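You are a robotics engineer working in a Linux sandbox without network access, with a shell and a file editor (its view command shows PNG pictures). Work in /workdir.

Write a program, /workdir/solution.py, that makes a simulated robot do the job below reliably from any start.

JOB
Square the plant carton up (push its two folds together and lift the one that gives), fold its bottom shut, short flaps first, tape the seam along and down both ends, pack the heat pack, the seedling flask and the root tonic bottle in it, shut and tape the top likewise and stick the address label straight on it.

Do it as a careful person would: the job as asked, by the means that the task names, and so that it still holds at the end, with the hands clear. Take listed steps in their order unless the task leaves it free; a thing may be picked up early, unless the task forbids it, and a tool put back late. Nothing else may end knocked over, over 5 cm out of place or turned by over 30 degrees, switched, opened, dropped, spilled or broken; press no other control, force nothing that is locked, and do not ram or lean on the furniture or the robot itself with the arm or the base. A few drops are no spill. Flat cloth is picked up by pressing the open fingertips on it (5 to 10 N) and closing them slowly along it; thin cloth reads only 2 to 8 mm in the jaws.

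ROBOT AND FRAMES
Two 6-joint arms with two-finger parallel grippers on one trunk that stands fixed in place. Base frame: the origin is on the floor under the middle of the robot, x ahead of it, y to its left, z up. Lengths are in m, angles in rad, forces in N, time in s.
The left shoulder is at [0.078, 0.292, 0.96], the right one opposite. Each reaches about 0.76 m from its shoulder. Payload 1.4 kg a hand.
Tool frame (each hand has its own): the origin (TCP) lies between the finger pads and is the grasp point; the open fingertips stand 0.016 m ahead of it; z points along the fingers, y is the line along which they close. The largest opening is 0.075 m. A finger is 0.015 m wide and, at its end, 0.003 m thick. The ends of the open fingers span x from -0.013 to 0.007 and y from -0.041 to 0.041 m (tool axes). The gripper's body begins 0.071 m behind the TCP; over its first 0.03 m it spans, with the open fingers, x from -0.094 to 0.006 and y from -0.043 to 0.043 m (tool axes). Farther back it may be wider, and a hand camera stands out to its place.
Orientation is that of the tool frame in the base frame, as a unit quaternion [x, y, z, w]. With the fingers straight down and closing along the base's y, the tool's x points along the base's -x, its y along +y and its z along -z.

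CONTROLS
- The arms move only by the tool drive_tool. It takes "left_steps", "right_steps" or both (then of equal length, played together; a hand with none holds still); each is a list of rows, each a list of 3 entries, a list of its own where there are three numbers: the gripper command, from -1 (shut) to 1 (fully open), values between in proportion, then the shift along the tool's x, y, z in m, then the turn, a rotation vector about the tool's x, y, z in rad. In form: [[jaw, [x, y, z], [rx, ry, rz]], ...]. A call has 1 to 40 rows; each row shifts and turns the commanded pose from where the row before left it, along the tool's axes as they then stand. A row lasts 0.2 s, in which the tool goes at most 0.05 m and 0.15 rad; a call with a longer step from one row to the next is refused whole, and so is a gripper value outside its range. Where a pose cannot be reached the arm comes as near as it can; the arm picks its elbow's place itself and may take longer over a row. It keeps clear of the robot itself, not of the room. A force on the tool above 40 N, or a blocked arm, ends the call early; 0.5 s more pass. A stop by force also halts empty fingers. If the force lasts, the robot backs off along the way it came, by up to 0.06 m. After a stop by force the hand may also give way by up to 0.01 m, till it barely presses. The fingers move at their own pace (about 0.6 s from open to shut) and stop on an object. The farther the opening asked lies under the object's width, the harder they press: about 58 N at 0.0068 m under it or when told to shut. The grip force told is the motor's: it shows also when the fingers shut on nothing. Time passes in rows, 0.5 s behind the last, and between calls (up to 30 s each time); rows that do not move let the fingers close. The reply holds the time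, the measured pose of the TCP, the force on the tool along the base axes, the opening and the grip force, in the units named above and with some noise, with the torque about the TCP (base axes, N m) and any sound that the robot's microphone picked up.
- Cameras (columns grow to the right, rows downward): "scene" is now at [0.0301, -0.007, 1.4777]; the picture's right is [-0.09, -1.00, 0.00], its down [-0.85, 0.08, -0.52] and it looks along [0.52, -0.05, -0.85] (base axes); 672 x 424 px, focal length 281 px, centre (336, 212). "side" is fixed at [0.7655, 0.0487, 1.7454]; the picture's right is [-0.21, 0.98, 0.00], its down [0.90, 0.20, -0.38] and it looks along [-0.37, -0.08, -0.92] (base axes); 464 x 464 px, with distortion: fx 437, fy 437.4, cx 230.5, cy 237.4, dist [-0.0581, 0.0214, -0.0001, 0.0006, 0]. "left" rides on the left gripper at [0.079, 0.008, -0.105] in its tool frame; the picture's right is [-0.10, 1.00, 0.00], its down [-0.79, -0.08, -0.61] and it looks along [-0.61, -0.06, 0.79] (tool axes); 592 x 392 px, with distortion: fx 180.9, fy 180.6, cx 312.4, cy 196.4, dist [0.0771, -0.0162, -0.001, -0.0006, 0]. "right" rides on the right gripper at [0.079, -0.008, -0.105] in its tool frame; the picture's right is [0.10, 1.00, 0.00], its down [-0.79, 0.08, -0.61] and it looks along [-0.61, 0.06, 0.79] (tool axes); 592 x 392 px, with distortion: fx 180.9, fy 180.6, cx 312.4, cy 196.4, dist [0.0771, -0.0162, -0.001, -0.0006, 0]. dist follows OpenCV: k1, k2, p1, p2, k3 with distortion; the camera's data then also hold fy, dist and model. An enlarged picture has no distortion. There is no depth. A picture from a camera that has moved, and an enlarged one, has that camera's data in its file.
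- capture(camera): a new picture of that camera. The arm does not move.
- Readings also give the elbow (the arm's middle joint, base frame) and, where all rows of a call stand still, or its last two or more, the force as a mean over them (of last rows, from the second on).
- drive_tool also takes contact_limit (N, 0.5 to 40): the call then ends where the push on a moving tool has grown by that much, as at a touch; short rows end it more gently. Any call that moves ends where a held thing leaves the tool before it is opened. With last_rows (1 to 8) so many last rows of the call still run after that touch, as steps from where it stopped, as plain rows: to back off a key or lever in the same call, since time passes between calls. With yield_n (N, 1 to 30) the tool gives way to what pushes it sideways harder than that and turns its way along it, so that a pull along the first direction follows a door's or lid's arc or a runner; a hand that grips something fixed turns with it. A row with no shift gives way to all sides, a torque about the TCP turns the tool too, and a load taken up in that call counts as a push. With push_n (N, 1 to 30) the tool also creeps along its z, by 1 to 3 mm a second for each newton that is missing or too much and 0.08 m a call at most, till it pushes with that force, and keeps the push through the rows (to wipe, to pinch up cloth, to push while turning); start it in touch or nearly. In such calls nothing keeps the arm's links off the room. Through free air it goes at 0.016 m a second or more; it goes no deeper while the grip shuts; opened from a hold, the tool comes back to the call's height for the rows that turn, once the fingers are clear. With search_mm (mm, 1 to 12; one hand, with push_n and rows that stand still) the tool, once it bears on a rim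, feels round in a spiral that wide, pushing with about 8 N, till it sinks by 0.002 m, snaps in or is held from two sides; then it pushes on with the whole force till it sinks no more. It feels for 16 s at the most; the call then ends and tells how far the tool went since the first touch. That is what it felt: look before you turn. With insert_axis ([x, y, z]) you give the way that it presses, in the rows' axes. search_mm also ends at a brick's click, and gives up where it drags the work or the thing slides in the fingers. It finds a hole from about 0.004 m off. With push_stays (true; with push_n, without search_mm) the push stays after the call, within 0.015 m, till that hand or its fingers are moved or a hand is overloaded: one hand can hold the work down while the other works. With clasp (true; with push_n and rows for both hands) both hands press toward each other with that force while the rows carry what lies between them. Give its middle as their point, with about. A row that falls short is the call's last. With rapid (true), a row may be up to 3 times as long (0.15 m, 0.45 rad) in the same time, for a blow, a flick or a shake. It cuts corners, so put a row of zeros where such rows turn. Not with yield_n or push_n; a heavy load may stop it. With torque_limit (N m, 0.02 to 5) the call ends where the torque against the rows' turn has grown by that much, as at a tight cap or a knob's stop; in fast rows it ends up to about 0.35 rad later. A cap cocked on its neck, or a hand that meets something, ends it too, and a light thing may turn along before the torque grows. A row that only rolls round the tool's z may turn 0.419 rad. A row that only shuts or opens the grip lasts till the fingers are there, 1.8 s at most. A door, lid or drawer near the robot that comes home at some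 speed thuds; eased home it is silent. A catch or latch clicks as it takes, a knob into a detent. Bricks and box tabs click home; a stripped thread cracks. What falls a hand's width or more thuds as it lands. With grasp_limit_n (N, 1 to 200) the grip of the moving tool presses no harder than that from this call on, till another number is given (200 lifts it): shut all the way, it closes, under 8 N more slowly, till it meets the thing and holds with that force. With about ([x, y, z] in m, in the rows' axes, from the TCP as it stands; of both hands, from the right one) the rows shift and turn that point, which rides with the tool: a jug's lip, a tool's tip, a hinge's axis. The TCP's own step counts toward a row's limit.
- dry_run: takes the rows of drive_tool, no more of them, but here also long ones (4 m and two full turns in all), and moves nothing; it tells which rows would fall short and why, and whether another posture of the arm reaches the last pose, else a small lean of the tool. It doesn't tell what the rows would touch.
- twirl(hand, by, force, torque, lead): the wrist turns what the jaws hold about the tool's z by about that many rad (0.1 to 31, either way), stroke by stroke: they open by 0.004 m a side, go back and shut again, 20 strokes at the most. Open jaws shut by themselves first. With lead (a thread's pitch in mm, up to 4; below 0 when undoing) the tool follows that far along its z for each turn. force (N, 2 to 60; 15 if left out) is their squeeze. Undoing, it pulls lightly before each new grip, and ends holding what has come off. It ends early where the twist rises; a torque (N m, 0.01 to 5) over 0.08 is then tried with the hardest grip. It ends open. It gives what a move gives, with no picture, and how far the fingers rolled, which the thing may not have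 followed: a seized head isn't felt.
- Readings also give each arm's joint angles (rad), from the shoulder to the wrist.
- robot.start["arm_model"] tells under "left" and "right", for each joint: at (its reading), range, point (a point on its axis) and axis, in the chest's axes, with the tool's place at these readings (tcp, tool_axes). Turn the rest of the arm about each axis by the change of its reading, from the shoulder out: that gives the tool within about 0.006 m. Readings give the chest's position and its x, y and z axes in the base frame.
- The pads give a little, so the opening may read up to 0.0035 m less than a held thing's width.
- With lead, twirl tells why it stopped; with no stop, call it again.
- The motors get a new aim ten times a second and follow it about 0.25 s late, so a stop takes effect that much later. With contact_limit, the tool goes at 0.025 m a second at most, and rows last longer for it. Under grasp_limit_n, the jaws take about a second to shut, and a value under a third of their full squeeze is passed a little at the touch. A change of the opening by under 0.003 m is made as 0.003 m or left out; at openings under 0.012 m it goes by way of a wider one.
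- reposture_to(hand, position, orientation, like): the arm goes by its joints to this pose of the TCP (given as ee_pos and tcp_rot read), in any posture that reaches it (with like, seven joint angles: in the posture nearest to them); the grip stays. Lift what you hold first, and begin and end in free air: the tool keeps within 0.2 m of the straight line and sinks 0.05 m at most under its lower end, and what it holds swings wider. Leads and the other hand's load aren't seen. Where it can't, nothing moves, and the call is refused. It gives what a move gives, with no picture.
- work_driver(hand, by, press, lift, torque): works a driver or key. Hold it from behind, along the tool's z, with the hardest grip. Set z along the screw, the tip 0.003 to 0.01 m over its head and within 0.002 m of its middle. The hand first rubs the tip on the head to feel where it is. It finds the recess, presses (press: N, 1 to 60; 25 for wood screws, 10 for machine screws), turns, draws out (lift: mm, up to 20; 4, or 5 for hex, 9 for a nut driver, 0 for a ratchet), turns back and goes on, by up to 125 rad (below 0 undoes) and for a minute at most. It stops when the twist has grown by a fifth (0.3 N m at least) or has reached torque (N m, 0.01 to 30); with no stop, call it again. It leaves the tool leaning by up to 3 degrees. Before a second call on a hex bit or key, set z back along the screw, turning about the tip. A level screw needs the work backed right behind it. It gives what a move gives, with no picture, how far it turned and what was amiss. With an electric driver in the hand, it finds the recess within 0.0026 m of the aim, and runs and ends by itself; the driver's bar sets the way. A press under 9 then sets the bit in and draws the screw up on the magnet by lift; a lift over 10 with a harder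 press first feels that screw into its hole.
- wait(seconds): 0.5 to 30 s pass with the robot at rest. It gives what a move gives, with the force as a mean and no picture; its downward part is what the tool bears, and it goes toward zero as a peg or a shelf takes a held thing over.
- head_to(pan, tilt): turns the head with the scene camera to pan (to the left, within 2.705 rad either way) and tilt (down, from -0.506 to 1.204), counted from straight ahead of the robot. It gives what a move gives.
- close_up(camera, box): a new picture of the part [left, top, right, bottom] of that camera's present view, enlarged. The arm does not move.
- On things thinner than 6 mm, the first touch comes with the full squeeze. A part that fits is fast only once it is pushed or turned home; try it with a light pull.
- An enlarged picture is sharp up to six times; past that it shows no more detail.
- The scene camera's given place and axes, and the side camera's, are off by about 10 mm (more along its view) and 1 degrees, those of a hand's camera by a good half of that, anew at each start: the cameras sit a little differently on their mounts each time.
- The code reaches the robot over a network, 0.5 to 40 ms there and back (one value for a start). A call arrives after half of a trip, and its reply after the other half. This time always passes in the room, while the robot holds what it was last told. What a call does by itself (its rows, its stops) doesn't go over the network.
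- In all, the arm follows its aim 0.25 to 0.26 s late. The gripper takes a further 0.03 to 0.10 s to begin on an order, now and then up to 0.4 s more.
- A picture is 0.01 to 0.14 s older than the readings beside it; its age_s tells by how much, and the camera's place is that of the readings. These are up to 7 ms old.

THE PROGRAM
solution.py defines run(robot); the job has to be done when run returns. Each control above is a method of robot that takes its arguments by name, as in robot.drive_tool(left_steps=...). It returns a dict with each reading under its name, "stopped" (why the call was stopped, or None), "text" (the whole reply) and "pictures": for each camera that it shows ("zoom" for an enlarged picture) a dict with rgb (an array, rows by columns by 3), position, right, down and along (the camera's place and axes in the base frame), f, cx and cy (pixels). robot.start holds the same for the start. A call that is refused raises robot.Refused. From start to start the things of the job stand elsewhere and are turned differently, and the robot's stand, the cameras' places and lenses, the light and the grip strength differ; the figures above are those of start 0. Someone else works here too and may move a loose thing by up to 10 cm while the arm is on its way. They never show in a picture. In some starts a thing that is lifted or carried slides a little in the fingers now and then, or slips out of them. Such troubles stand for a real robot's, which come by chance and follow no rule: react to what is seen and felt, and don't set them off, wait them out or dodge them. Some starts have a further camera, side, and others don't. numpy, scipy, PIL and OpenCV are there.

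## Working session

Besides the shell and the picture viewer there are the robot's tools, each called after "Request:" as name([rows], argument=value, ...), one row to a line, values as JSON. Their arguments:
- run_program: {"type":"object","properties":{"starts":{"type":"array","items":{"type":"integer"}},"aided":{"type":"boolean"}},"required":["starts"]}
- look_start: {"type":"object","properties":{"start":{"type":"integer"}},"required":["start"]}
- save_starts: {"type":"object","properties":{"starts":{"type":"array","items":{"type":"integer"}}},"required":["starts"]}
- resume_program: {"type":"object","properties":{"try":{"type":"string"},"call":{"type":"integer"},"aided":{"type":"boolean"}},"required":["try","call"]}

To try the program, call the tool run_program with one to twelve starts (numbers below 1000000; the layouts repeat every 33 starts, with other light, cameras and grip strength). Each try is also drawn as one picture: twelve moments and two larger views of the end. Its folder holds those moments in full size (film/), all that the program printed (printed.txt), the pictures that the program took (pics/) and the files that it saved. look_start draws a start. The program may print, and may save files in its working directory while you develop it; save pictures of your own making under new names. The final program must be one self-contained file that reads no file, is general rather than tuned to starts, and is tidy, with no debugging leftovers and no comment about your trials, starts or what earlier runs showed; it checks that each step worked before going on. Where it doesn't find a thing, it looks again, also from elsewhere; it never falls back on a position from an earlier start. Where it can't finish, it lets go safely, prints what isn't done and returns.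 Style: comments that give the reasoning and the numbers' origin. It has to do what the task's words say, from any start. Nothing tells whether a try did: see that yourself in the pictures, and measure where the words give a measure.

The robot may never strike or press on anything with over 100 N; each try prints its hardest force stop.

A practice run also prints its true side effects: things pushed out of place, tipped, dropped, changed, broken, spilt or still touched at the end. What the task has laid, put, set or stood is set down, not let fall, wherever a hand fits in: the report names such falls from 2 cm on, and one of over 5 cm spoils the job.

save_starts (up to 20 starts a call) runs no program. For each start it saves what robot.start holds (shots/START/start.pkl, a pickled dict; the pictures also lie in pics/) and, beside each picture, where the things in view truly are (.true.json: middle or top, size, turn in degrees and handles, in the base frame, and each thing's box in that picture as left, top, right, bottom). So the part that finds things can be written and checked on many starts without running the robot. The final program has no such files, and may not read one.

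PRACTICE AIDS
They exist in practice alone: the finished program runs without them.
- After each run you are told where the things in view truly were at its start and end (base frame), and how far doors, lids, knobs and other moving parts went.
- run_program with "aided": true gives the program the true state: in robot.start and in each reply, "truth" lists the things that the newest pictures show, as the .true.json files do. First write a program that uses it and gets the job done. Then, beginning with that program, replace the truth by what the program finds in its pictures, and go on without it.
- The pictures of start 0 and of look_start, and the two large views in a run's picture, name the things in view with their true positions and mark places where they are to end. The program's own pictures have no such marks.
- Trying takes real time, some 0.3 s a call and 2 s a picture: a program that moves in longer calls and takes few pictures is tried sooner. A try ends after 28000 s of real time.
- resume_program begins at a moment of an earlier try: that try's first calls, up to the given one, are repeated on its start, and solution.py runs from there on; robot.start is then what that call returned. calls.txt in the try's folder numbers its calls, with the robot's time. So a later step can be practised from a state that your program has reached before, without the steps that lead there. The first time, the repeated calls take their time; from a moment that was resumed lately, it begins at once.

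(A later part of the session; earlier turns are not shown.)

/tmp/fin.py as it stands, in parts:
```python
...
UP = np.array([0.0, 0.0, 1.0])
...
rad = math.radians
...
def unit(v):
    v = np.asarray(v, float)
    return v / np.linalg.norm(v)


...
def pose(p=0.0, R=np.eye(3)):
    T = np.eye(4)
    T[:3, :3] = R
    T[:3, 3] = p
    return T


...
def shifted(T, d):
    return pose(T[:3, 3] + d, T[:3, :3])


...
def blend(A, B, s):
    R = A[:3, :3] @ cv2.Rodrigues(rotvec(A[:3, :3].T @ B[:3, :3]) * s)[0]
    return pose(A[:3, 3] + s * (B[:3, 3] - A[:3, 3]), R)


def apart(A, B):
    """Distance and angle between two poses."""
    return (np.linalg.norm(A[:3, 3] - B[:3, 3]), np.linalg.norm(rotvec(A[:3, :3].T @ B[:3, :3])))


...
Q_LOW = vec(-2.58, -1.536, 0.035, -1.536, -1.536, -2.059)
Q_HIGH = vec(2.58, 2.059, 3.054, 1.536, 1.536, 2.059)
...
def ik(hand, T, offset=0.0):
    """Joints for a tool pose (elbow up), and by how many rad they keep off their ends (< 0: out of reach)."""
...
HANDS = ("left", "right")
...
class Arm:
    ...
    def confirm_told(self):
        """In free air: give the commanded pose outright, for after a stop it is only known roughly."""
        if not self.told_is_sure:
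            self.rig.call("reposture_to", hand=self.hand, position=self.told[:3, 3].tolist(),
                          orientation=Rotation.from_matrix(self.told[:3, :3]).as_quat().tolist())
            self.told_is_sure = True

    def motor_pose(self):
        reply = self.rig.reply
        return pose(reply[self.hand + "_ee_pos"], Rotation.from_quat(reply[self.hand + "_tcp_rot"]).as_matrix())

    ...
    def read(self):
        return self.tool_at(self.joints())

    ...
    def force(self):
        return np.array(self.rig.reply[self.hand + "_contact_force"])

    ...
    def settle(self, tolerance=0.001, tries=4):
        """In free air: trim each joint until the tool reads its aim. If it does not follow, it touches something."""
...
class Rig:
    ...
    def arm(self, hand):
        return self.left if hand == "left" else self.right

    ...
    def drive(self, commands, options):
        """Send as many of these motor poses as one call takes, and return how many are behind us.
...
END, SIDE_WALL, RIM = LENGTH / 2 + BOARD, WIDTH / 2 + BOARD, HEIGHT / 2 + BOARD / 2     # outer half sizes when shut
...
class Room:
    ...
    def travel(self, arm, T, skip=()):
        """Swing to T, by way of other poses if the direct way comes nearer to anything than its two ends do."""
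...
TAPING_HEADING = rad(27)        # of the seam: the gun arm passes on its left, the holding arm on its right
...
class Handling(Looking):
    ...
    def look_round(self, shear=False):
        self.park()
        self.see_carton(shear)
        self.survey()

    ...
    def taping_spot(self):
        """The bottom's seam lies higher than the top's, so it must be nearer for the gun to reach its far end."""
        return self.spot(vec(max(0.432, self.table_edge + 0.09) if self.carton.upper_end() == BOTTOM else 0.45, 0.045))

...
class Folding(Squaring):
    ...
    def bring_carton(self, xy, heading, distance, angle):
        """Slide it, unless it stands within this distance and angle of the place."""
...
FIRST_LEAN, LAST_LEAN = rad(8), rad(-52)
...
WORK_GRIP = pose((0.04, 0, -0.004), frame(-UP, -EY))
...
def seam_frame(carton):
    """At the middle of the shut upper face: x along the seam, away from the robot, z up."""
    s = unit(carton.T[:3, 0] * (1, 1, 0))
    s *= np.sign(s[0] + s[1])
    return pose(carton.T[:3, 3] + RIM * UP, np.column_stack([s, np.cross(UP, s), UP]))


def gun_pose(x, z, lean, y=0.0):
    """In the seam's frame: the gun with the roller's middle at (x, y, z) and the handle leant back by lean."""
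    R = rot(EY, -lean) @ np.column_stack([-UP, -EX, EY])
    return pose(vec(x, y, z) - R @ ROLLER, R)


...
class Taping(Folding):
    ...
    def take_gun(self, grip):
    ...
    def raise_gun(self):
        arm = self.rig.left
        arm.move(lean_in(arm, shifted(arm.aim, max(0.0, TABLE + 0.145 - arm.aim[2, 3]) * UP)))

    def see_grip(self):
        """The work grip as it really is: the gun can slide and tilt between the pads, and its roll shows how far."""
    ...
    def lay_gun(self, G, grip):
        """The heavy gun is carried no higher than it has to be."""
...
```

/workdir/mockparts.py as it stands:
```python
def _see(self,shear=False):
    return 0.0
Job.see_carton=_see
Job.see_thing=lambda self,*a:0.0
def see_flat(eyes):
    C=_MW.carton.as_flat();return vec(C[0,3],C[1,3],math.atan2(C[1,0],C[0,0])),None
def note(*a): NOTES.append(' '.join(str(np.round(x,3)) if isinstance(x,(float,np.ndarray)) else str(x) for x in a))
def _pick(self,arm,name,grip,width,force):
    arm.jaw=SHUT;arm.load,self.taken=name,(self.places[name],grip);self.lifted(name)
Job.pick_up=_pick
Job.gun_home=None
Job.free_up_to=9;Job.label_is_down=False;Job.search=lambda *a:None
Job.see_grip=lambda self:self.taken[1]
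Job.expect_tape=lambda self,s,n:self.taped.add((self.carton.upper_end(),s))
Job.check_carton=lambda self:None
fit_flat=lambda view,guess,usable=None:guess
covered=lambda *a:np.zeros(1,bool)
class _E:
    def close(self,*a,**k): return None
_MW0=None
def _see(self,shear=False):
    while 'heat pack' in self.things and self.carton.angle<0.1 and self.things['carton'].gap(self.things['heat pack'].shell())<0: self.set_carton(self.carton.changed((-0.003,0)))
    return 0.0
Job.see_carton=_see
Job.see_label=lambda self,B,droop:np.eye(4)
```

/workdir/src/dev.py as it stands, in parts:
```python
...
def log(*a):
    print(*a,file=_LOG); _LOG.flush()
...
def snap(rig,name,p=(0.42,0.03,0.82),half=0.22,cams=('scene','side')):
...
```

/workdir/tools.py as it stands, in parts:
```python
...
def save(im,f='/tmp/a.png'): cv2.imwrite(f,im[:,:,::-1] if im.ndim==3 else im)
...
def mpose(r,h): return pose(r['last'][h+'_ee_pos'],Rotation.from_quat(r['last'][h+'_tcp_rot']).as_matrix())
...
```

```bash
cd /workdir && cat > /tmp/bl3.py <<'E'
exec(open('tools.py').read())
print(Q_LOW,Q_HIGH)
def scanq(R,h='left'):
    rec=pickle.load(open(R+'/rec.pkl','rb'));T=None;P=None;out=[]
    for r in rec:
        st=r['r'].get('stopped');m=re.match(r'stopped in row (\d+)',st or '')
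        M=mpose(r,h)
        if T is None: T=P=M
        if r['name']=='reposture_to' and r['args']['hand']==h: T=pose(r['args']['position'],Rotation.from_quat(r['args']['orientation']).as_matrix())
        rows=r['args'].get(h+'_steps',[]) if r['name']=='drive_tool' else [];T0=T
        for x in rows[:int(m[1])] if m else rows: T=T@pose(x[1],Rotation.from_rotvec(x[2]).as_matrix())
        out.append((r['n'],st,len(rows),ik(h,T)[0],ik(h,M)[0],ik(h,T0)[0],ik(h,P)[0],r['last'][h+'_opening'],r['last'].get('time'),M))
        if st: T=M
        P=M
    return out
if __name__=='__main__':
  np.set_printoptions(precision=2,suppress=True,linewidth=200)
  for R in ('130_start216','140_start249'):
    o=scanq('runs/'+R)
    for i,(n,st,k,qc,qm,qc0,qm0,op,t,M) in enumerate(o):
        if st and 'blocked' in st: print(R[-3:],n,k,'cmd',qc,'dev before',qc0-qm0,'dt %.1f'%(t-o[i-1][8]))
E
python3 /tmp/bl3.py
```

```text
[-2.58  -1.536  0.035 -1.536 -1.536 -2.059] [2.58  2.059 3.054 1.536 1.536 2.059]
216 787 40 cmd [ 0.81  1.1   0.24 -0.29  0.3  -0.42] dev before [ 0.19  0.06  0.91 -0.92 -0.2  -1.71] dt 12.2
216 791 1 cmd [-1.31 -0.32  2.07 -0.42  0.36  0.21] dev before [-0.   -0.04 -0.01 -0.11  0.01  0.  ] dt 1.2
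216 794 1 cmd [-1.31 -0.32  2.07 -0.42  0.36  0.21] dev before [-0.   -0.03 -0.03 -0.09  0.   -0.01] dt 1.2
216 797 1 cmd [-1.31 -0.32  2.07 -0.42  0.36  0.21] dev before [-0.   -0.04 -0.04 -0.09  0.   -0.01] dt 1.3
216 807 1 cmd [-1.31 -0.32  2.07 -0.42  0.36  0.21] dev before [-0.01 -0.04 -0.02 -0.1   0.01  0.01] dt 1.3
216 810 1 cmd [-1.31 -0.32  2.07 -0.42  0.36  0.21] dev before [-0.   -0.03 -0.03 -0.1   0.01  0.  ] dt 1.3
216 813 1 cmd [-1.31 -0.32  2.07 -0.42  0.36  0.21] dev before [-0.   -0.04 -0.04 -0.1   0.    0.  ] dt 1.3
249 526 1 cmd [-1.11 -0.31  2.43 -0.79  0.05  0.2 ] dev before [-0.   -0.01 -0.04 -0.09  0.01 -0.  ] dt 1.2
249 531 1 cmd [-0.99 -0.28  2.42 -0.8  -0.    0.29] dev before [ 0.01 -0.01 -0.04 -0.1   0.02  0.03] dt 1.3
249 537 1 cmd [-1.11 -0.64  2.18 -0.13  0.04  0.23] dev before [ 0.03  0.03 -0.08  0.02 -0.03 -0.04] dt 1.2
249 607 1 cmd [-1.11 -0.31  2.43 -0.82  0.05  0.21] dev before [-0.   -0.01 -0.04 -0.11  0.01  0.  ] dt 1.2
249 611 4 cmd [-1.03 -0.31  2.44 -0.8  -0.03  0.2 ] dev before [ 0.   -0.03 -0.04 -0.09 -0.   -0.01] dt 1.8
249 618 3 cmd [-0.98 -0.36  2.35 -0.69  0.03  0.32] dev before [ 0.03 -0.03 -0.04 -0.11  0.06  0.1 ] dt 1.7
249 684 40 cmd [-1.1  -0.94  2.47 -0.15  0.14  0.17] dev before [ 0.   -0.03 -0.03  0.01 -0.04  0.  ] dt 9.8
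249 689 1 cmd [-1.14 -0.26  2.39 -0.77  0.13  0.19] dev before [-0.01 -0.   -0.04 -0.09  0.02 -0.  ] dt 1.3
249 692 1 cmd [-1.12 -0.28  2.39 -0.77  0.09  0.19] dev before [-0.   -0.01 -0.04 -0.1   0.01 -0.01] dt 1.2
249 700 4 cmd [-1.01 -0.32  2.34 -0.69  0.09  0.33] dev before [ 0.03 -0.01 -0.04 -0.11  0.07  0.11] dt 1.8
249 706 1 cmd [-1.14 -0.6   2.08 -0.07  0.11  0.22] dev before [ 0.03  0.04 -0.08  0.02 -0.04 -0.05] dt 1.2
249 776 40 cmd [-1.1  -0.91  2.47 -0.17  0.15  0.17] dev before [ 0.01 -0.04 -0.01  0.01 -0.04  0.  ] dt 9.7
249 1105 1 cmd [-1.   -0.06  2.57 -1.13  0.02  0.25] dev before [ 0.01 -0.04 -0.03 -0.07 -0.02  0.  ] dt 1.3
249 1161 40 cmd [-0.54 -0.78  2.28 -0.19  0.44 -0.27] dev before [ 0.   -0.04 -0.01  0.   -0.03  0.  ] dt 14.0
249 1170 1 cmd [-0.98 -0.07  2.57 -1.14 -0.    0.25] dev before [ 0.   -0.02 -0.03 -0.09 -0.01  0.  ] dt 1.3
249 1176 1 cmd [-1.07 -0.63  2.44 -0.4   0.08  0.23] dev before [ 0.01  0.03 -0.08  0.01 -0.02 -0.03] dt 1.2
249 1221 40 cmd [-0.52 -0.76  2.26 -0.2   0.42 -0.27] dev before [ 0.   -0.04 -0.02  0.   -0.03 -0.  ] dt 16.2
249 1234 3 cmd [-0.92 -0.19  2.44 -0.92  0.02  0.33] dev before [ 0.03 -0.04 -0.04 -0.11  0.08  0.1 ] dt 1.6
249 1367 40 cmd [-0.49 -0.77  2.26 -0.18  0.37 -0.28] dev before [ 0.   -0.04 -0.02 -0.01 -0.04 -0.  ] dt 14.1
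249 1379 3 cmd [-0.89 -0.16  2.47 -0.99 -0.04  0.34] dev before [ 0.03 -0.03 -0.04 -0.13  0.08  0.11] dt 1.6
249 1442 3 cmd [-0.9  -0.19  2.44 -0.93 -0.04  0.34] dev before [ 0.02 -0.03 -0.04 -0.12  0.08  0.1 ] dt 1.6
249 1499 1 cmd [-1.02 -0.05  2.57 -1.19 -0.02  0.21] dev before [ 0.01 -0.02 -0.04 -0.08 -0.01  0.  ] dt 1.2
249 1507 4 cmd [-0.89 -0.17  2.49 -1.03 -0.05  0.33] dev before [ 0.03 -0.05 -0.04 -0.11  0.07  0.11] dt 1.8
```

```bash
cd /workdir && for s in 242 243 244 245 246 247 248 249 250 251 252; do echo "$s: $(grep -h ' grip ' runs/140_start$s/log.txt | head -3 | cut -c1-110 | tr '\n' '|')"; done | cut -c1-330; grep -h ' grip ' runs/130_start216/log.txt | head -3; cat exp/blk2.py | head -40
```

```text
242: [364] grip [ 0.0006  0.     -0.0013] roller [-0.0005  0.     -0.0013] share 0.35|[383] grip [ 0.0009  0.     -0.0021] roller [-0.0009 -0.     -0.0033] share 0.35|[392] grip [-0.0007  0.      0.0021] roller [0.0006 0.     0.0027] share 0.31|
243: [394] grip [0.0042 0.     0.0051] roller [-0.0042 -0.     -0.0041] share 0.45|[413] grip [0.0046 0.     0.0061] roller [-0.0046 -0.     -0.0035] share 0.46|[422] grip [0.0043 0.     0.0019] roller [-0.0043  0.     -0.0051] share 0.56|
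244: [378] grip [-0.0011  0.     -0.0048] roller [0.0011 0.     0.0048] share 0.29|[397] grip [-0.0009  0.     -0.0085] roller [ 0.0013 -0.     -0.0013] share 0.27|[406] grip [-0.0039 -0.     -0.0044] roller [0.0038 0.     0.0055] share 0.28|
245: [435] grip [-0.0063  0.     -0.0067] roller [ 0.0063  0.     -0.0128] share 0.38|[453] grip [-0.0059  0.     -0.0081] roller [ 0.006   0.     -0.0135] share 0.33|[462] grip [-0.0069  0.     -0.0071] roller [ 0.007  -0.     -0.0126] share 0.33|
246: [361] grip [-0.0036  0.     -0.0071] roller [0.0037 0.     0.0052] share 0.38|[381] grip [-0.003  -0.     -0.0085] roller [0.0033 0.     0.003 ] share 0.35|[390] grip [-0.0062  0.     -0.0061] roller [ 0.0061 -0.      0.0075] share 0.36|
247: [398] grip [-0.0067  0.     -0.0068] roller [ 0.007   0.     -0.0065] share 0.32|[417] grip [-0.0047 -0.     -0.0093] roller [ 0.0048  0.     -0.015 ] share 0.28|[426] grip [-0.0036 -0.     -0.0081] roller [ 0.004   0.     -0.0046] share 0.23|
248: [390] grip [0.0034 0.     0.0008] roller [-0.0034  0.     -0.0065] share 0.35|[409] grip [0.0036 0.     0.0008] roller [-0.0036 -0.     -0.0053] share 0.38|[418] grip [ 0.002  -0.      0.0012] roller [-0.002   0.     -0.0012] share 0.42|
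249: [523] grip [-0.0003  0.     -0.0096] roller [ 0.0006 -0.      0.0054] share 0.36|[604] grip [-0.0041  0.     -0.0098] roller [0.0042 0.     0.0083] share 0.33|[687] grip [-0.0004  0.     -0.0092] roller [0.0008 0.     0.0008] share 0.35|
250: [382] grip [-0.0007  0.     -0.0035] roller [ 0.0008 -0.      0.0013] share 0.40|[401] grip [ 0.0006  0.     -0.0048] roller [-0.0004  0.     -0.0027] share 0.41|[410] grip [ 0.0007  0.     -0.0063] roller [-0.0005 -0.     -0.0003] share 0.42|
251: [387] grip [-0.0039  0.     -0.0033] roller [ 0.0037 -0.      0.0062] share 0.30|[406] grip [-0.0032  0.     -0.005 ] roller [ 0.0033 -0.      0.0039] share 0.29|[415] grip [-0.0056  0.     -0.0057] roller [ 0.0056 -0.      0.0036] share 0.29|
252: [374] grip [-0.0006  0.     -0.0056] roller [0.0007 0.     0.0021] share 0.36|[393] grip [ 0.0004 -0.     -0.0065] roller [-0.0001  0.     -0.0005] share 0.35|[402] grip [-0.0033  0.     -0.0034] roller [0.0033 0.     0.0021] share 0.34|
def main(w):
    rig=w.rig;arm=rig.left
    w.take_gun(WORK_GRIP);w.seam=seam_frame(w.carton)
    T=w.seam@gun_pose(-END-0.06,0.02,FIRST_LEAN)@w.taken[1]
    w.travel(arm,T)
    rng=np.random.default_rng(1);res=[]
    base=arm.told.copy()
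    for i in range(260):
        d=unit(rng.normal(size=3))*rng.uniform(0.003,0.014)
        n=int(rng.choice([1,1,1,2,3]));mode=int(rng.integers(3))
        A=arm.told.copy();B=shifted(A,d)
        if np.linalg.norm(B[:3,3]-base[:3,3])>0.016: B=shifted(A,-d)
        M0=arm.motor_pose();rows=[blend(A,B,(k+1)/n) for k in range(n)]+([B] if mode==0 else [])
        try: rig.drive({arm:rows},{});b=0
        except Mishap as e: b=1
        res.append((b,n,mode==0,A,B,M0,arm.motor_pose(),rig.reply['stopped']))
        if b:
            arm.told=base.copy();arm.told_is_sure=False;arm.confirm_told()
    pickle.dump(res,open('res.pkl','wb'))
    log(sum(r[0] for r in res))
```

```bash
cd /workdir && ls runs/*/res.pkl; python3 - <<'E'
import glob
exec(open('tools.py').read())
for f in glob.glob('runs/13*/res.pkl'):
    res=pickle.load(open(f,'rb'));print(f,len(res),sum(r[0] for r in res))
    print(''.join(str(r[0]) for r in res))
    for r in res:
        if r[0]: print(r[1],r[2],(r[4][:3,3]-r[3][:3,3]).round(3),np.round(apart(r[3],r[5]),3),np.round(apart(r[4],r[6]),3))
E
cat exp/blk.py; W=130 ./lv 140 249 | sed -n '/\[5[12][0-9]\]/p' | head -20
```

```text
runs/104_start68/res.pkl
exec(open('/workdir/tools.py').read())
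import glob
Ro=Rotation
rows=[]
for d in sorted(glob.glob('/workdir/runs/08[7-9]*')+glob.glob('/workdir/runs/09*')+glob.glob('/workdir/runs/1*')):
    try: R=pickle.load(open(d+'/rec.pkl','rb'))
    except Exception: continue
    last=None
    for r in R:
        x=r['r']
        if r['name']=='drive_tool' and last and 'told' in r and not x['stopped']:
            for h in('left','right'):
                st=r['args'].get(h+'_steps')
                if not st: continue
                T=r['told'][h].copy()
                for a in st:
                    D=np.eye(4);D[:3,3]=a[1];D[:3,:3]=Ro.from_rotvec(a[2]).as_matrix();T=T@D
                M,M0=[pose(y[h+'_ee_pos'],Ro.from_quat(y[h+'_tcp_rot']).as_matrix()) for y in (x,last)]
                dd,aa=apart(T,M)
                if 0.2>dd>0.03: rows.append((dd,aa,*apart(M,M0),apart(T,r['told'][h])[0],np.linalg.norm(x[h+'_contact_force']),len(st),x['time']-last['time']))
        if 'left_ee_pos' in x: last=x
A=np.array(rows)
for lo,hi in((.03,.04),(.04,.05),(.05,.06),(.06,.08),(.08,.1),(.1,.11),(.11,.2)):
    B=A[(A[:,0]>=lo)&(A[:,0]<hi)]
    print(lo,hi,len(B),'moved mm',np.sort(B[:,2]*1000)[:8].round(1),'rot',np.sort(B[:,3]*1000)[:6].round(0),'F min',np.sort(B[:,5])[:4].round(0))
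[512] shutting [0.0495 0.0016 0.024 ]
[513] shutting [0.0493 0.0037 0.0139]
[514] shutting [0.0493 0.0035 0.001 ]
[515] shutting [ 0.0492  0.0026 -0.003 ]
[516] shutting [ 0.0488  0.0019 -0.0035]
[517] shut [ 0.0489  0.0018 -0.0036]
[519] held [ 0.0497 -0.0001 -0.0049]
[520] carton False [0.4426 0.0362 0.871 ] 90.0 [35329] fill 0.986 off 0.0130
[520] dragged 0.013008606262392197 28.14591559026165 [ 0.0441  0.0095 -0.0049]
[523] grip [-0.0003  0.     -0.0096] roller [ 0.0006 -0.      0.0054] share 0.36
```

```bash
cd /workdir && cp -r src src_old20 && cat > exp/blk3.py <<'E'
def trial(w,tag,N=40):
    rig=w.rig;arm=rig.left
    w.seam=seam_frame(w.carton)
    T=w.seam@gun_pose(-END-0.04,-0.03,FIRST_LEAN,0.02)@w.taken[1]
    try: w.travel(arm,T)
    except Mishap as e: log('travel',e)
    w.see_grip();snap(rig,tag)
    rng=np.random.default_rng(1);res=[]
    base=arm.told.copy()
    for i in range(N):
        d=unit(rng.normal(size=3))*rng.uniform(0.003,0.012)
        n=int(rng.choice([1,1,2]));mode=i%4
        A=arm.told.copy();B=shifted(A,d)
        if np.linalg.norm(B[:3,3]-base[:3,3])>0.014: B=shifted(A,-d)
        rows=[blend(A,B,(k+1)/n) for k in range(n)]+([B,B] if mode==1 else [])
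        opt={'contact_limit':40} if mode==2 else {}
        try: rig.drive({arm:rows},opt)
        except Mishap as e: pass
        b=int(bool(rig.reply['stopped']))
        res.append('abcd'[mode].upper() if b else '.')
        if b:
            arm.told=base.copy();arm.told_is_sure=False;arm.confirm_told()
    log(tag,''.join(res),np.round(apart(arm.told,arm.motor_pose()),3))
def main(w):
    w.bring_carton(w.taping_spot(), TAPING_HEADING, 0.014, rad(4))
    w.take_gun(WORK_GRIP);w.raise_gun()
    trial(w,'deep')
    w.lay_gun(*w.taken);w.look_round()
    G=WORK_GRIP.copy();G[2,3]=0.003
    w.take_gun(G);w.raise_gun()
    trial(w,'shallow')
E
./mk exp/blk3.py 140 7 249
```

```text
resume try runs/140_start249 call 491
```

Request:
resume_program(try="runs/140_start249", call=491, aided=true)

```text
start 249: the program ran to its end; ended at 999 s after 145 calls; force stops 0; side effects: mo gun is still touched; picture: runs/141_start249/film.png
truly, at the start (base frame, m): heat pack middle [0.587, 0.308, 0.751], turned -7.0 degrees; plant carton inside top [0.426, 0.137, 0.818], turned -100.0 degrees; seedling flask middle [0.386, 0.306, 0.779], turned 151.0 degrees; root tonic bottle middle [0.68, 0.108, 0.781], turned -26.0 degrees; address label middle [0.424, -0.217, 0.815], turned -93.0 degrees; plant carton left bottom flap middle [0.392, 0.179, 0.748], turned to 0.0 degrees (shut 90.0, open 0.0); plant carton front bottom flap middle [0.382, 0.146, 0.742], turned to 0.0 degrees (shut 90.0, open 0.0); label feeder middle [0.45, -0.219, 0.777], turned -93.0 degrees; plant carton left wall middle [0.481, 0.163, 0.748], turned to 2.0 degrees (shut 90.0, open 0.0); pot deck middle [0.518, -0.545, 0.754], turned -2.0 degrees; green tape gun middle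 [0.499, 0.428, 0.769], turned -2.0 degrees; plant carton back bottom flap middle [0.355, -0.002, 0.751], turned to 0.0 degrees (shut 90.0, open 0.0); plant carton left top flap middle [0.569, 0.147, 0.748], turned to 0.0 degrees (shut 90.0, open 0.0); plant carton right bottom flap middle [0.352, -0.037, 0.744], turned to -0.0 degrees (shut 90.0, open 0.0); plant carton front top flap middle [0.567, 0.111, 0.742], turned to 0.0 degrees (shut 90.0, open 0.0); plant carton back wall middle [0.447, -0.019, 0.751], turned to 178.0 degrees (shut 90.0, open 0.0)
truly, at the end (base frame, m): plant carton middle [0.407, 0.116, 0.871], turned -152.0 degrees; heat pack middle [0.555, 0.43, 0.751], turned 15.0 degrees; plant carton inside top [0.443, 0.048, 0.921], turned -152.0 degrees; seedling flask middle [0.338, 0.431, 0.779], turned 178.0 degrees; root tonic bottle middle [0.438, 0.429, 0.781], turned 16.0 degrees; address label middle [0.424, -0.217, 0.815], turned -93.0 degrees; green tape gun middle [0.222, -0.023, 1.023], turned 47.0 degrees; plant carton right bottom flap middle [0.376, 0.012, 0.924], turned to 89.2 degrees (shut 90.0, open 0.0); plant carton right wall middle [0.342, -0.005, 0.871], turned to 88.1 degrees (shut 90.0, open 0.0); plant carton front bottom flap middle [0.419, 0.094, 0.956], turned to 39.9 degrees (shut 90.0, open 0.0); plant carton back bottom flap middle [0.463, 0.0, 0.956], turned to 39.8 degrees (shut 90.0, open 0.0); plant carton back wall middle [0.474, -0.022, 0.871], turned to 91.9 degrees (shut 90.0, open 0.0); plant carton right top flap middle [0.342, -0.005, 0.782], turned to 0.2 degrees (shut 90.0, open 0.0); plant carton left bottom flap middle [0.506, 0.082, 0.923], turned to 90.9 degrees (shut 90.0, open 0.0); pot deck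 middle [0.518, -0.545, 0.754], turned -2.0 degrees; parts block middle [0.408, -0.77, 0.748], turned -90.0 degrees
truly, parts that move: plant carton left bottom flap turns from 90 (shut) to 0 (open) degrees: 0 at the start, 0 to 153.1 on the way, 90.9 at the end; plant carton front bottom flap turns from 90 (shut) to 0 (open) degrees: 0 at the start, -0.7 to 70.6 on the way, 39.9 at the end; plant carton left wall turns from 90 (shut) to 0 (open) degrees: 2 at the start, 2 to 135 on the way, 88.1 at the end; plant carton back bottom flap turns from 90 (shut) to 0 (open) degrees: 0 at the start, -23.7 to 70.6 on the way, 39.8 at the end; plant carton left top flap turns from 90 (shut) to 0 (open) degrees: 0 at the start, 0 to 0 on the way, 0 at the end; plant carton right bottom flap turns from 90 (shut) to 0 (open) degrees: -0 at the start, -1.5 to 148.7 on the way, 89.2 at the end; plant carton front top flap turns from 90 (shut) to 0 (open) degrees: 0 at the start, -1.5 to 1.6 on the way, 0.4 at the end; plant carton back wall turns from 90 (shut) to 0 (open) degrees: 178 at the start, 45 to 178 on the way, 91.9 at the end
```

```bash
cd /workdir && cut -c1-200 runs/141_start249/log.txt | grep -v carton | tail -20; ls runs/141_start249 | head -20
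```

```text
  !! call 552 drive_tool stopped in row 1 (left hand): the arm was blocked; the commanded pose is now the measured one []
[566] see label scene [ 0.4136 -0.2218] -3.354685159054208 share 1.00 moved 0.0000
[567] see heat pack scene [0.5458 0.4251] 15.985576945472744 share 0.99 moved 0.0001
[568] see flask scene [0.3292 0.4276] 4.320175895671737 share 1.00 moved 0.0000
[569] see bottle scene [0.4283 0.4236] -5.822341670971816 share 0.89 moved 0.0001
[571] see gun left [0.1304 0.6899] -17.075667450148675 share 0.84 moved 0.0036
[573] last look gun 0.6685393258426966 0.00465958933186347
[574] close in [ 0.0005 -0.0008  0.0004]
[579] pick gun 0.0217 0.022
  !! call 582 drive_tool stopped in row 40 (left hand): the arm was blocked; the commanded pose is now the measured one []
  !! call 584 drive_tool stopped in row 24 (left hand): the arm was blocked; the commanded pose is now the measured one []
[587] grip [-0.002   0.     -0.0044] roller [ 0.0021  0.     -0.0009] share 0.36
  !! call 592 drive_tool stopped in row 1 (left hand): the arm was blocked; the commanded pose is now the measured one []
  !! call 596 drive_tool stopped in row 3 (left hand): the arm was blocked; the commanded pose is now the measured one []
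  !! call 601 drive_tool stopped in row 4 (left hand): the arm was blocked; the commanded pose is now the measured one []
  !! call 603 drive_tool stopped in row 1 (left hand): the arm was blocked; the commanded pose is now the measured one []
  !! call 612 drive_tool stopped in row 2 (left hand): the arm was blocked; the commanded pose is now the measured one []
  !! call 618 drive_tool stopped in row 2 (left hand): the arm was blocked; the commanded pose is now the measured one []
  !! call 626 drive_tool stopped in row 1 (left hand): the arm was blocked; the commanded pose is now the measured one []
shallow ..C..B...BC.......C....D......C......... [0.042 0.132]
calls.txt
film
film.png
log.txt
pics
printed.txt
rec.pkl
s_507_deep.png
s_589_shallow.png
solution.py
v_493_gun.pkl
v_496_gun.pkl
v_571_gun.pkl
v_573_gun.pkl
```

```bash
cd /workdir && grep -E "deep|grip|blocked" runs/141_start249/log.txt | cut -c1-110 | head -14; ./mont 2 700 runs/141_start249/s_507_deep.png runs/141_start249/s_589_shallow.png
```

```text
  !! call 501 drive_tool stopped in row 40 (left hand): the arm was blocked; the commanded pose is now the mea
[504] grip [ 0.0012  0.     -0.0104] roller [-0.0009  0.      0.004 ] share 0.37
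  !! call 510 drive_tool stopped in row 1 (left hand): the arm was blocked; the commanded pose is now the meas
  !! call 519 drive_tool stopped in row 1 (left hand): the arm was blocked; the commanded pose is now the meas
  !! call 537 drive_tool stopped in row 2 (left hand): the arm was blocked; the commanded pose is now the meas
  !! call 541 drive_tool stopped in row 1 (left hand): the arm was blocked; the commanded pose is now the meas
deep ..C.......C................D..C......... [0.042 0.13 ]
  !! call 552 drive_tool stopped in row 1 (left hand): the arm was blocked; the commanded pose is now the meas
  !! call 582 drive_tool stopped in row 40 (left hand): the arm was blocked; the commanded pose is now the mea
  !! call 584 drive_tool stopped in row 24 (left hand): the arm was blocked; the commanded pose is now the mea
[587] grip [-0.002   0.     -0.0044] roller [ 0.0021  0.     -0.0009] share 0.36
  !! call 592 drive_tool stopped in row 1 (left hand): the arm was blocked; the commanded pose is now the meas
  !! call 596 drive_tool stopped in row 3 (left hand): the arm was blocked; the commanded pose is now the meas
  !! call 601 drive_tool stopped in row 4 (left hand): the arm was blocked; the commanded pose is now the meas
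```

View /tmp/a.png

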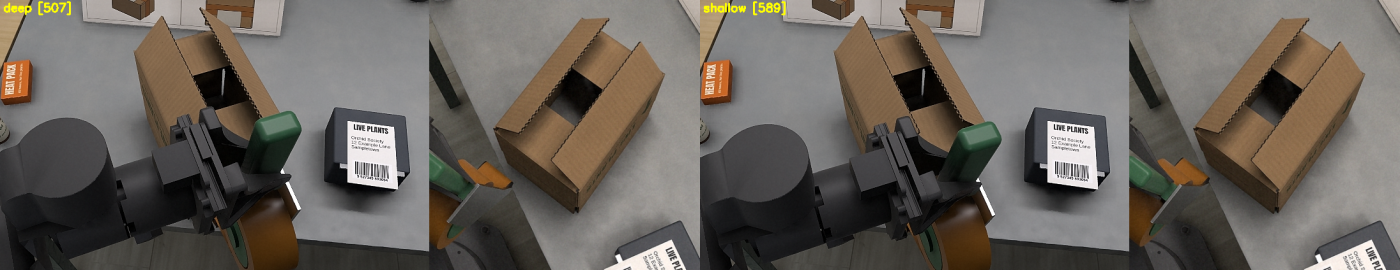

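```bash
cd /workdir && cat > /tmp/b4.py <<'E'
exec(open('/tmp/bl3.py').read().split("if __name__")[0])
np.set_printoptions(precision=3,suppress=True,linewidth=200)
rec=pickle.load(open('runs/141_start249/rec.pkl','rb'))
p=None
for r in rec:
    L=r['last']
    if 586<=r['n']<=612:
        st=r['args'].get('left_steps')
        d=np.sum([x[1] for x in st],0) if st else None
        print(r['n'],r['name'][:6],'B' if r['r'].get('stopped') else ' ',len(st) if st else '',d,'dt %.1f'%(L['time']-p['time']),np.array(L['left_ee_pos'])-p['left_ee_pos'],L['left_contact_force'],L['right_contact_force'],L['left_gripper_force'])
    p=L
E
python3 /tmp/b4.py
```

```text
[-2.58  -1.536  0.035 -1.536 -1.536 -2.059] [2.58  2.059 3.054 1.536 1.536 2.059]
586 drive_    None dt 0.8 [ 0.  0. -0.] [-0.4, -1.8, -5.3] [1.2, -0.6, -0.2] 58.2
587 captur    None dt 0.0 [0. 0. 0.] [-0.4, -1.8, -5.3] [1.2, -0.6, -0.2] 58.2
588 close_    None dt 0.0 [0. 0. 0.] [-0.4, -1.8, -5.3] [1.2, -0.6, -0.2] 58.2
589 close_    None dt 0.0 [0. 0. 0.] [-0.4, -1.8, -5.3] [1.2, -0.6, -0.2] 58.2
590 drive_   1 [-0.004  0.009 -0.006] dt 1.0 [0.005 0.01  0.008] [-0.5, -2.8, -5.5] [-0.9, -0.7, 0.0] 58.3
591 drive_   3 [-0.004  0.002  0.007] dt 1.1 [ 0.003 -0.002  0.006] [-2.3, 2.7, -6.6] [-0.3, -0.5, 0.2] 57.8
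592 drive_ B 1 [ 0.004 -0.003 -0.002] dt 1.2 [-0.003  0.003 -0.032] [-0.2, 0.9, -0.7] [-0.5, -0.8, -0.7] 58.5
593 repost    None dt 0.8 [-0.004 -0.009  0.029] [0.0, 2.7, -4.8] [-0.2, 0.6, 0.4] 57.9
594 drive_   2 [-0.002 -0.001 -0.006] dt 0.9 [-0.003  0.002  0.002] [4.3, -5.8, -2.0] [0.5, -0.2, 0.0] 58.4
595 drive_   1 [-0.001 -0.005 -0.001] dt 0.7 [-0.006 -0.002  0.001] [0.3, -1.7, -2.5] [1.2, 0.7, -0.7] 57.8
596 drive_ B 3 [ 0.005 -0.002  0.006] dt 1.6 [-0.001  0.002 -0.036] [-0.6, 1.4, -1.8] [0.2, 0.6, -0.2] 57.6
597 repost    None dt 0.8 [ 0.008 -0.     0.023] [-4.5, 5.4, -9.2] [-0.5, 0.2, 0.1] 57.9
598 drive_   1 [-0.003 -0.002 -0.003] dt 0.8 [-0.001 -0.001  0.   ] [1.9, -3.4, -6.3] [0.3, -0.5, 1.1] 57.7
599 drive_   1 [-0.001  0.001 -0.003] dt 0.7 [-0.001  0.003  0.004] [0.2, -2.7, -7.3] [0.2, -0.2, -0.7] 57.8
600 drive_   2 [-0.001 -0.006  0.006] dt 0.9 [-0.005 -0.006  0.002] [0.6, 4.0, -5.1] [-0.9, 0.1, 0.3] 58.1
601 drive_ B 4 [ 0.005 -0.005 -0.003] dt 1.8 [-0.006  0.001 -0.031] [-0.6, 0.2, -1.1] [-1.2, 1.0, 1.5] 57.4
602 repost    None dt 0.8 [0.013 0.002 0.021] [-3.1, 2.5, -9.6] [-0.8, 0.9, -0.2] 58.3
603 drive_ B 1 [ 0.01   0.    -0.002] dt 1.4 [ 0.     0.005 -0.026] [-1.0, 0.6, -2.3] [0.4, 0.0, -0.6] 57.9
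604 repost    None dt 0.7 [ 0.001 -0.006  0.025] [1.1, -0.3, -9.3] [1.2, -0.1, 0.0] 58.5
605 drive_   2 [-0.002  0.     0.004] dt 0.9 [ 0.001 -0.002  0.011] [-0.2, 2.9, -5.7] [0.3, -1.0, -0.1] 58.1
606 drive_   1 [ 0.004 -0.003 -0.01 ] dt 0.8 [-0.004  0.003 -0.001] [4.6, -5.8, -0.8] [0.0, 0.3, 0.4] 58.2
607 drive_   3 [-0.008 -0.004 -0.003] dt 1.1 [-0.009  0.001  0.005] [3.0, -3.3, -4.2] [-0.7, 0.5, 1.0] 57.9
608 drive_   2 [-0.001  0.007  0.006] dt 0.9 [0.006 0.003 0.001] [-2.4, 2.6, -7.4] [-0.3, 0.1, 0.3] 57.9
609 drive_   2 [0.009 0.006 0.004] dt 0.9 [ 0.01  -0.001 -0.008] [-3.7, 2.6, -3.9] [0.3, 0.7, -0.1] 58.1
610 drive_   1 [-0.004 -0.002 -0.008] dt 0.7 [-0.004  0.003  0.006] [1.7, -2.8, -2.5] [0.1, 0.0, -0.1] 58.1
611 drive_   4 [ 0.    -0.005 -0.002] dt 1.3 [-0.005 -0.001  0.002] [2.7, -2.9, -2.6] [0.5, -0.3, 1.0] 58.1
612 drive_ B 2 [ 0.002 -0.001  0.002] dt 1.4 [-0.003  0.003 -0.033] [-0.1, 0.8, -0.9] [0.5, 0.6, -0.4] 57.8
```

```bash
cd /workdir && cat > /tmp/b5.py <<'E'
exec(open('tools.py').read())
import glob
rows=[]
for R in sorted(glob.glob('runs/140_*')+glob.glob('runs/141_*')+glob.glob('runs/13[0-9]_*')):
    try: rec=pickle.load(open(R+'/rec.pkl','rb'))
    except Exception: continue
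    if rec[0]['n']>2 : continue
    T={}
    for r in rec:
        st=r['r'].get('stopped');m=re.match(r'stopped in row (\d+)',st or '')
        short='out of reach' in r['r'].get('text','')
        for h in HANDS:
            M=mpose(r,h);T.setdefault(h,M)
            if r['name']=='reposture_to' and r['args']['hand']==h: T[h]=pose(r['args']['position'],Rotation.from_quat(r['args']['orientation']).as_matrix())
            rr=r['args'].get(h+'_steps',[]) if r['name']=='drive_tool' else []
            if rr and 'told' in r: T[h]=r['told'][h].copy()
            for x in rr: T[h]=T[h]@pose(x[1],Rotation.from_rotvec(x[2]).as_matrix())
            if rr and not st and not short:
                F=np.array(r['last'][h+'_contact_force']);e=M[:3,3]-T[h][:3,3]
                rows.append((*apart(T[h],M),np.linalg.norm(F),F@unit(e),h=='left',int(R.split('start')[1]),r['n'],np.linalg.norm(r['last'][h+'_wrist_torque'])))
            if st: T[h]=M
A=np.array(rows);np.save('/tmp/b5.npy',A)
print(len(A))
for lo,hi in((.01,.015),(.015,.02),(.02,.025),(.025,.03),(.03,.035),(.035,.04),(.04,.045),(.045,.05),(.05,.06),(.06,.08),(.08,.1)):
    B=A[(A[:,0]>=lo)&(A[:,0]<hi)]
    print(lo,hi,len(B),'F',np.sort(B[:,2])[:12].round(1),np.percentile(B[:,2],[5,25,50]).round(1))
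E
python3 /tmp/b5.py
```

```text
12998
0.01 0.015 1452 F [0.3 0.3 0.4 0.4 0.5 0.5 0.5 0.6 0.6 0.6 0.7 0.7] [1.6 3.3 5. ]
0.015 0.02 628 F [0.4 0.6 0.8 0.9 1.  1.  1.  1.3 1.3 1.4 1.4 1.5] [2.7 4.7 7.2]
0.02 0.025 456 F [0.9 0.9 0.9 1.  1.1 1.3 1.3 1.4 1.4 1.4 1.4 1.5] [2.7 5.9 7.2]
0.025 0.03 464 F [0.9 0.9 1.9 2.  2.1 2.3 2.4 2.4 2.6 2.7 2.7 2.8] [3.6 6.1 7.9]
0.03 0.035 570 F [1.1 1.3 1.4 1.7 1.7 1.9 2.  2.  2.  2.  2.1 2.2] [3.7 5.8 8.3]
0.035 0.04 350 F [0.7 0.7 0.7 0.9 1.1 1.2 1.3 1.3 1.4 1.4 1.5 1.6] [2.  5.  7.7]
0.04 0.045 261 F [0.8 3.2 3.3 3.6 3.7 3.9 4.  4.  4.  4.  4.2 4.2] [4.3 6.2 7.5]
0.045 0.05 205 F [2.9 3.1 3.1 3.2 3.4 3.4 3.5 3.7 3.8 3.9 4.  4. ] [4.  6.  7.3]
0.05 0.06 234 F [2.7 3.  3.6 3.8 3.9 4.  4.1 4.2 4.4 4.5 4.6 4.6] [4.7 7.4 8.5]
0.06 0.08 437 F [5.4 5.5 6.4 6.6 6.6 6.7 6.8 6.9 6.9 7.2 7.4 7.4] [ 8.4 10.  11.3]
0.08 0.1 183 F [ 9.8  9.9 10.  11.  11.1 11.1 11.1 11.3 11.3 11.4 11.4 11.5] [11.4 13.8 14.9]
```

```bash
cd /workdir && cat > exp/blk3.py <<'E'
def main(w):
    w.take_gun(WORK_GRIP);w.raise_gun()
    rig=w.rig;arm=rig.left
    w.seam=seam_frame(w.carton)
    T=w.seam@gun_pose(-END-0.05,-0.03,FIRST_LEAN,0.02)@w.taken[1]
    try: w.travel(arm,T)
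    except Mishap as e: log('travel',e)
    arm.settle(0.0015,3)
    base=arm.told.copy()
    for name,opt in (('plain',{}),('yield',{'yield_n':30}),('rapid',{'rapid':True}),('torque',{'torque_limit':5})):
        res=[];t0=rig.reply['time']
        for i in range(8):
            for dz in (0.008,0.0,-0.005):
                try: rig.drive({arm:[shifted(base,dz*UP)]},opt)
                except Mishap as e: pass
                b=bool(rig.reply['stopped'])
                res.append('B' if b else '%.0f/%.1f'%(1000*apart(arm.told,arm.motor_pose())[0],np.linalg.norm(arm.force())))
                if b:
                    arm.told=base.copy();arm.told_is_sure=False;arm.confirm_told()
        log('RES',name,' '.join(res),rig.reply['time']-t0,arm.motor_pose()[:3,3])
        log('TXT',rig.reply['text'][-200:].replace('\n',' | '))
        arm.told=base.copy();arm.told_is_sure=False;arm.confirm_told()
E
./mk exp/blk3.py 140 7 249
```

```text
resume try runs/140_start249 call 491
```

Request:
resume_program(try="runs/140_start249", call=491)

```text
start 249: the program ran to its end; ended at 987 s after 173 calls; force stops 0; side effects: mo gun is still touched; picture: runs/142_start249/film.png
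truly, at the start (base frame, m): heat pack middle [0.587, 0.308, 0.751], turned -7.0 degrees; plant carton inside top [0.426, 0.137, 0.818], turned -100.0 degrees; seedling flask middle [0.386, 0.306, 0.779], turned 151.0 degrees; root tonic bottle middle [0.68, 0.108, 0.781], turned -26.0 degrees; address label middle [0.424, -0.217, 0.815], turned -93.0 degrees; plant carton left bottom flap middle [0.392, 0.179, 0.748], turned to 0.0 degrees (shut 90.0, open 0.0); plant carton front bottom flap middle [0.382, 0.146, 0.742], turned to 0.0 degrees (shut 90.0, open 0.0); label feeder middle [0.45, -0.219, 0.777], turned -93.0 degrees; plant carton left wall middle [0.481, 0.163, 0.748], turned to 2.0 degrees (shut 90.0, open 0.0); pot deck middle [0.518, -0.545, 0.754], turned -2.0 degrees; green tape gun middle [0.499, 0.428, 0.769], turned -2.0 degrees; plant carton back bottom flap middle [0.355, -0.002, 0.751], turned to 0.0 degrees (shut 90.0, open 0.0); plant carton left top flap middle [0.569, 0.147, 0.748], turned to 0.0 degrees (shut 90.0, open 0.0); plant carton right bottom flap middle [0.352, -0.037, 0.744], turned to -0.0 degrees (shut 90.0, open 0.0); plant carton front top flap middle [0.567, 0.111, 0.742], turned to 0.0 degrees (shut 90.0, open 0.0); plant carton back wall middle [0.447, -0.019, 0.751], turned to 178.0 degrees (shut 90.0, open 0.0)
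truly, at the end (base frame, m): plant carton middle [0.407, 0.116, 0.871], turned -152.0 degrees; heat pack middle [0.555, 0.43, 0.751], turned 15.0 degrees; plant carton inside top [0.443, 0.048, 0.921], turned -152.0 degrees; seedling flask middle [0.338, 0.431, 0.779], turned 178.0 degrees; root tonic bottle middle [0.438, 0.429, 0.781], turned 16.0 degrees; address label middle [0.424, -0.217, 0.815], turned -93.0 degrees; green tape gun middle [0.216, -0.025, 1.01], turned 46.0 degrees; plant carton right bottom flap middle [0.376, 0.012, 0.924], turned to 89.2 degrees (shut 90.0, open 0.0); plant carton right wall middle [0.342, -0.005, 0.871], turned to 88.1 degrees (shut 90.0, open 0.0); plant carton front bottom flap middle [0.419, 0.094, 0.956], turned to 39.9 degrees (shut 90.0, open 0.0); plant carton back bottom flap middle [0.463, 0.0, 0.956], turned to 39.8 degrees (shut 90.0, open 0.0); plant carton right top flap middle [0.342, -0.005, 0.782], turned to 0.2 degrees (shut 90.0, open 0.0); plant carton back wall middle [0.474, -0.022, 0.871], turned to 91.9 degrees (shut 90.0, open 0.0); plant carton left bottom flap middle [0.506, 0.082, 0.923], turned to 90.9 degrees (shut 90.0, open 0.0); plant carton front top flap middle [0.407, 0.116, 0.778], turned to 0.4 degrees (shut 90.0, open 0.0); pot deck middle [0.518, -0.545, 0.754], turned -2.0 degrees
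truly, parts that move: plant carton left bottom flap turns from 90 (shut) to 0 (open) degrees: 0 at the start, 0 to 90.9 on the way, 90.9 at the end; plant carton front bottom flap turns from 90 (shut) to 0 (open) degrees: 0 at the start, 0 to 39.9 on the way, 39.9 at the end; plant carton left wall turns from 90 (shut) to 0 (open) degrees: 2 at the start, 2 to 2 on the way, 2 at the end; plant carton back bottom flap turns from 90 (shut) to 0 (open) degrees: 0 at the start, 0 to 39.8 on the way, 39.8 at the end; plant carton left top flap turns from 90 (shut) to 0 (open) degrees: 0 at the start, 0 to 0 on the way, 0 at the end; plant carton right bottom flap turns from 90 (shut) to 0 (open) degrees: -0 at the start, -0 to 89.2 on the way, 89.2 at the end; plant carton front top flap turns from 90 (shut) to 0 (open) degrees: 0 at the start, 0 to 0.4 on the way, 0.4 at the end; plant carton back wall turns from 90 (shut) to 0 (open) degrees: 178 at the start, 91.9 to 178 on the way, 91.9 at the end
```

```bash
cd /workdir && grep -E "RES|TXT|travel" runs/142_start249/log.txt | cut -c1-330
```

```text
RES plain 50/9.2 B B 50/10.4 B B 49/9.7 B 39/3.2 53/8.6 B B 49/8.9 B B 48/8.3 B 40/3.9 51/8.6 B B B B B 35.799999999999955 [ 0.2196 -0.0428  1.1001]
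TXT 1.522, 0.024] | right_elbow: [0.0879, -0.3361, 1.223] | chest position: [0.0001, -0.0, 0.96] | chest axes: [[1.0, 0.0, 0.0], [0.0, 1.0, 0.0], [0.0, 0.0, 1.0]] | head pan, tilt: [0.099, 0.998] | stops so far: 17
RES yield 48/8.1 B B 48/6.0 B B 48/8.5 38/4.7 B 49/7.2 B B 49/8.5 B B 49/9.2 B B 49/7.0 B B 49/7.7 B B 35.799999999999955 [ 0.2199 -0.0431  1.099 ]
TXT 1.522, 0.024] | right_elbow: [0.0879, -0.3361, 1.223] | chest position: [0.0001, -0.0, 0.96] | chest axes: [[1.0, 0.0, 0.0], [0.0, 1.0, 0.0], [0.0, 0.0, 1.0]] | head pan, tilt: [0.099, 0.998] | stops so far: 32
RES rapid 48/8.5 B B 49/8.8 38/3.5 B 48/8.4 B 40/6.2 52/8.7 B B 48/9.7 B B 47/9.6 B B 49/7.8 B 41/4.6 51/10.0 40/6.7 B 32.200000000000045 [ 0.2193 -0.0434  1.0981]
TXT 1.522, 0.024] | right_elbow: [0.0879, -0.3361, 1.223] | chest position: [0.0001, -0.0, 0.96] | chest axes: [[1.0, 0.0, 0.0], [0.0, 1.0, 0.0], [0.0, 0.0, 1.0]] | head pan, tilt: [0.099, 0.998] | stops so far: 44
RES torque 48/7.8 B B 49/8.1 B B 49/9.9 B B 49/7.6 B 40/4.8 51/9.8 B 41/3.9 51/8.9 B B 48/9.8 B B 48/7.2 B B 34.5 [ 0.2195 -0.0432  1.0988]
TXT 1.522, 0.024] | right_elbow: [0.0879, -0.3361, 1.223] | chest position: [0.0001, -0.0, 0.96] | chest axes: [[1.0, 0.0, 0.0], [0.0, 1.0, 0.0], [0.0, 0.0, 1.0]] | head pan, tilt: [0.099, 0.998] | stops so far: 58
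```

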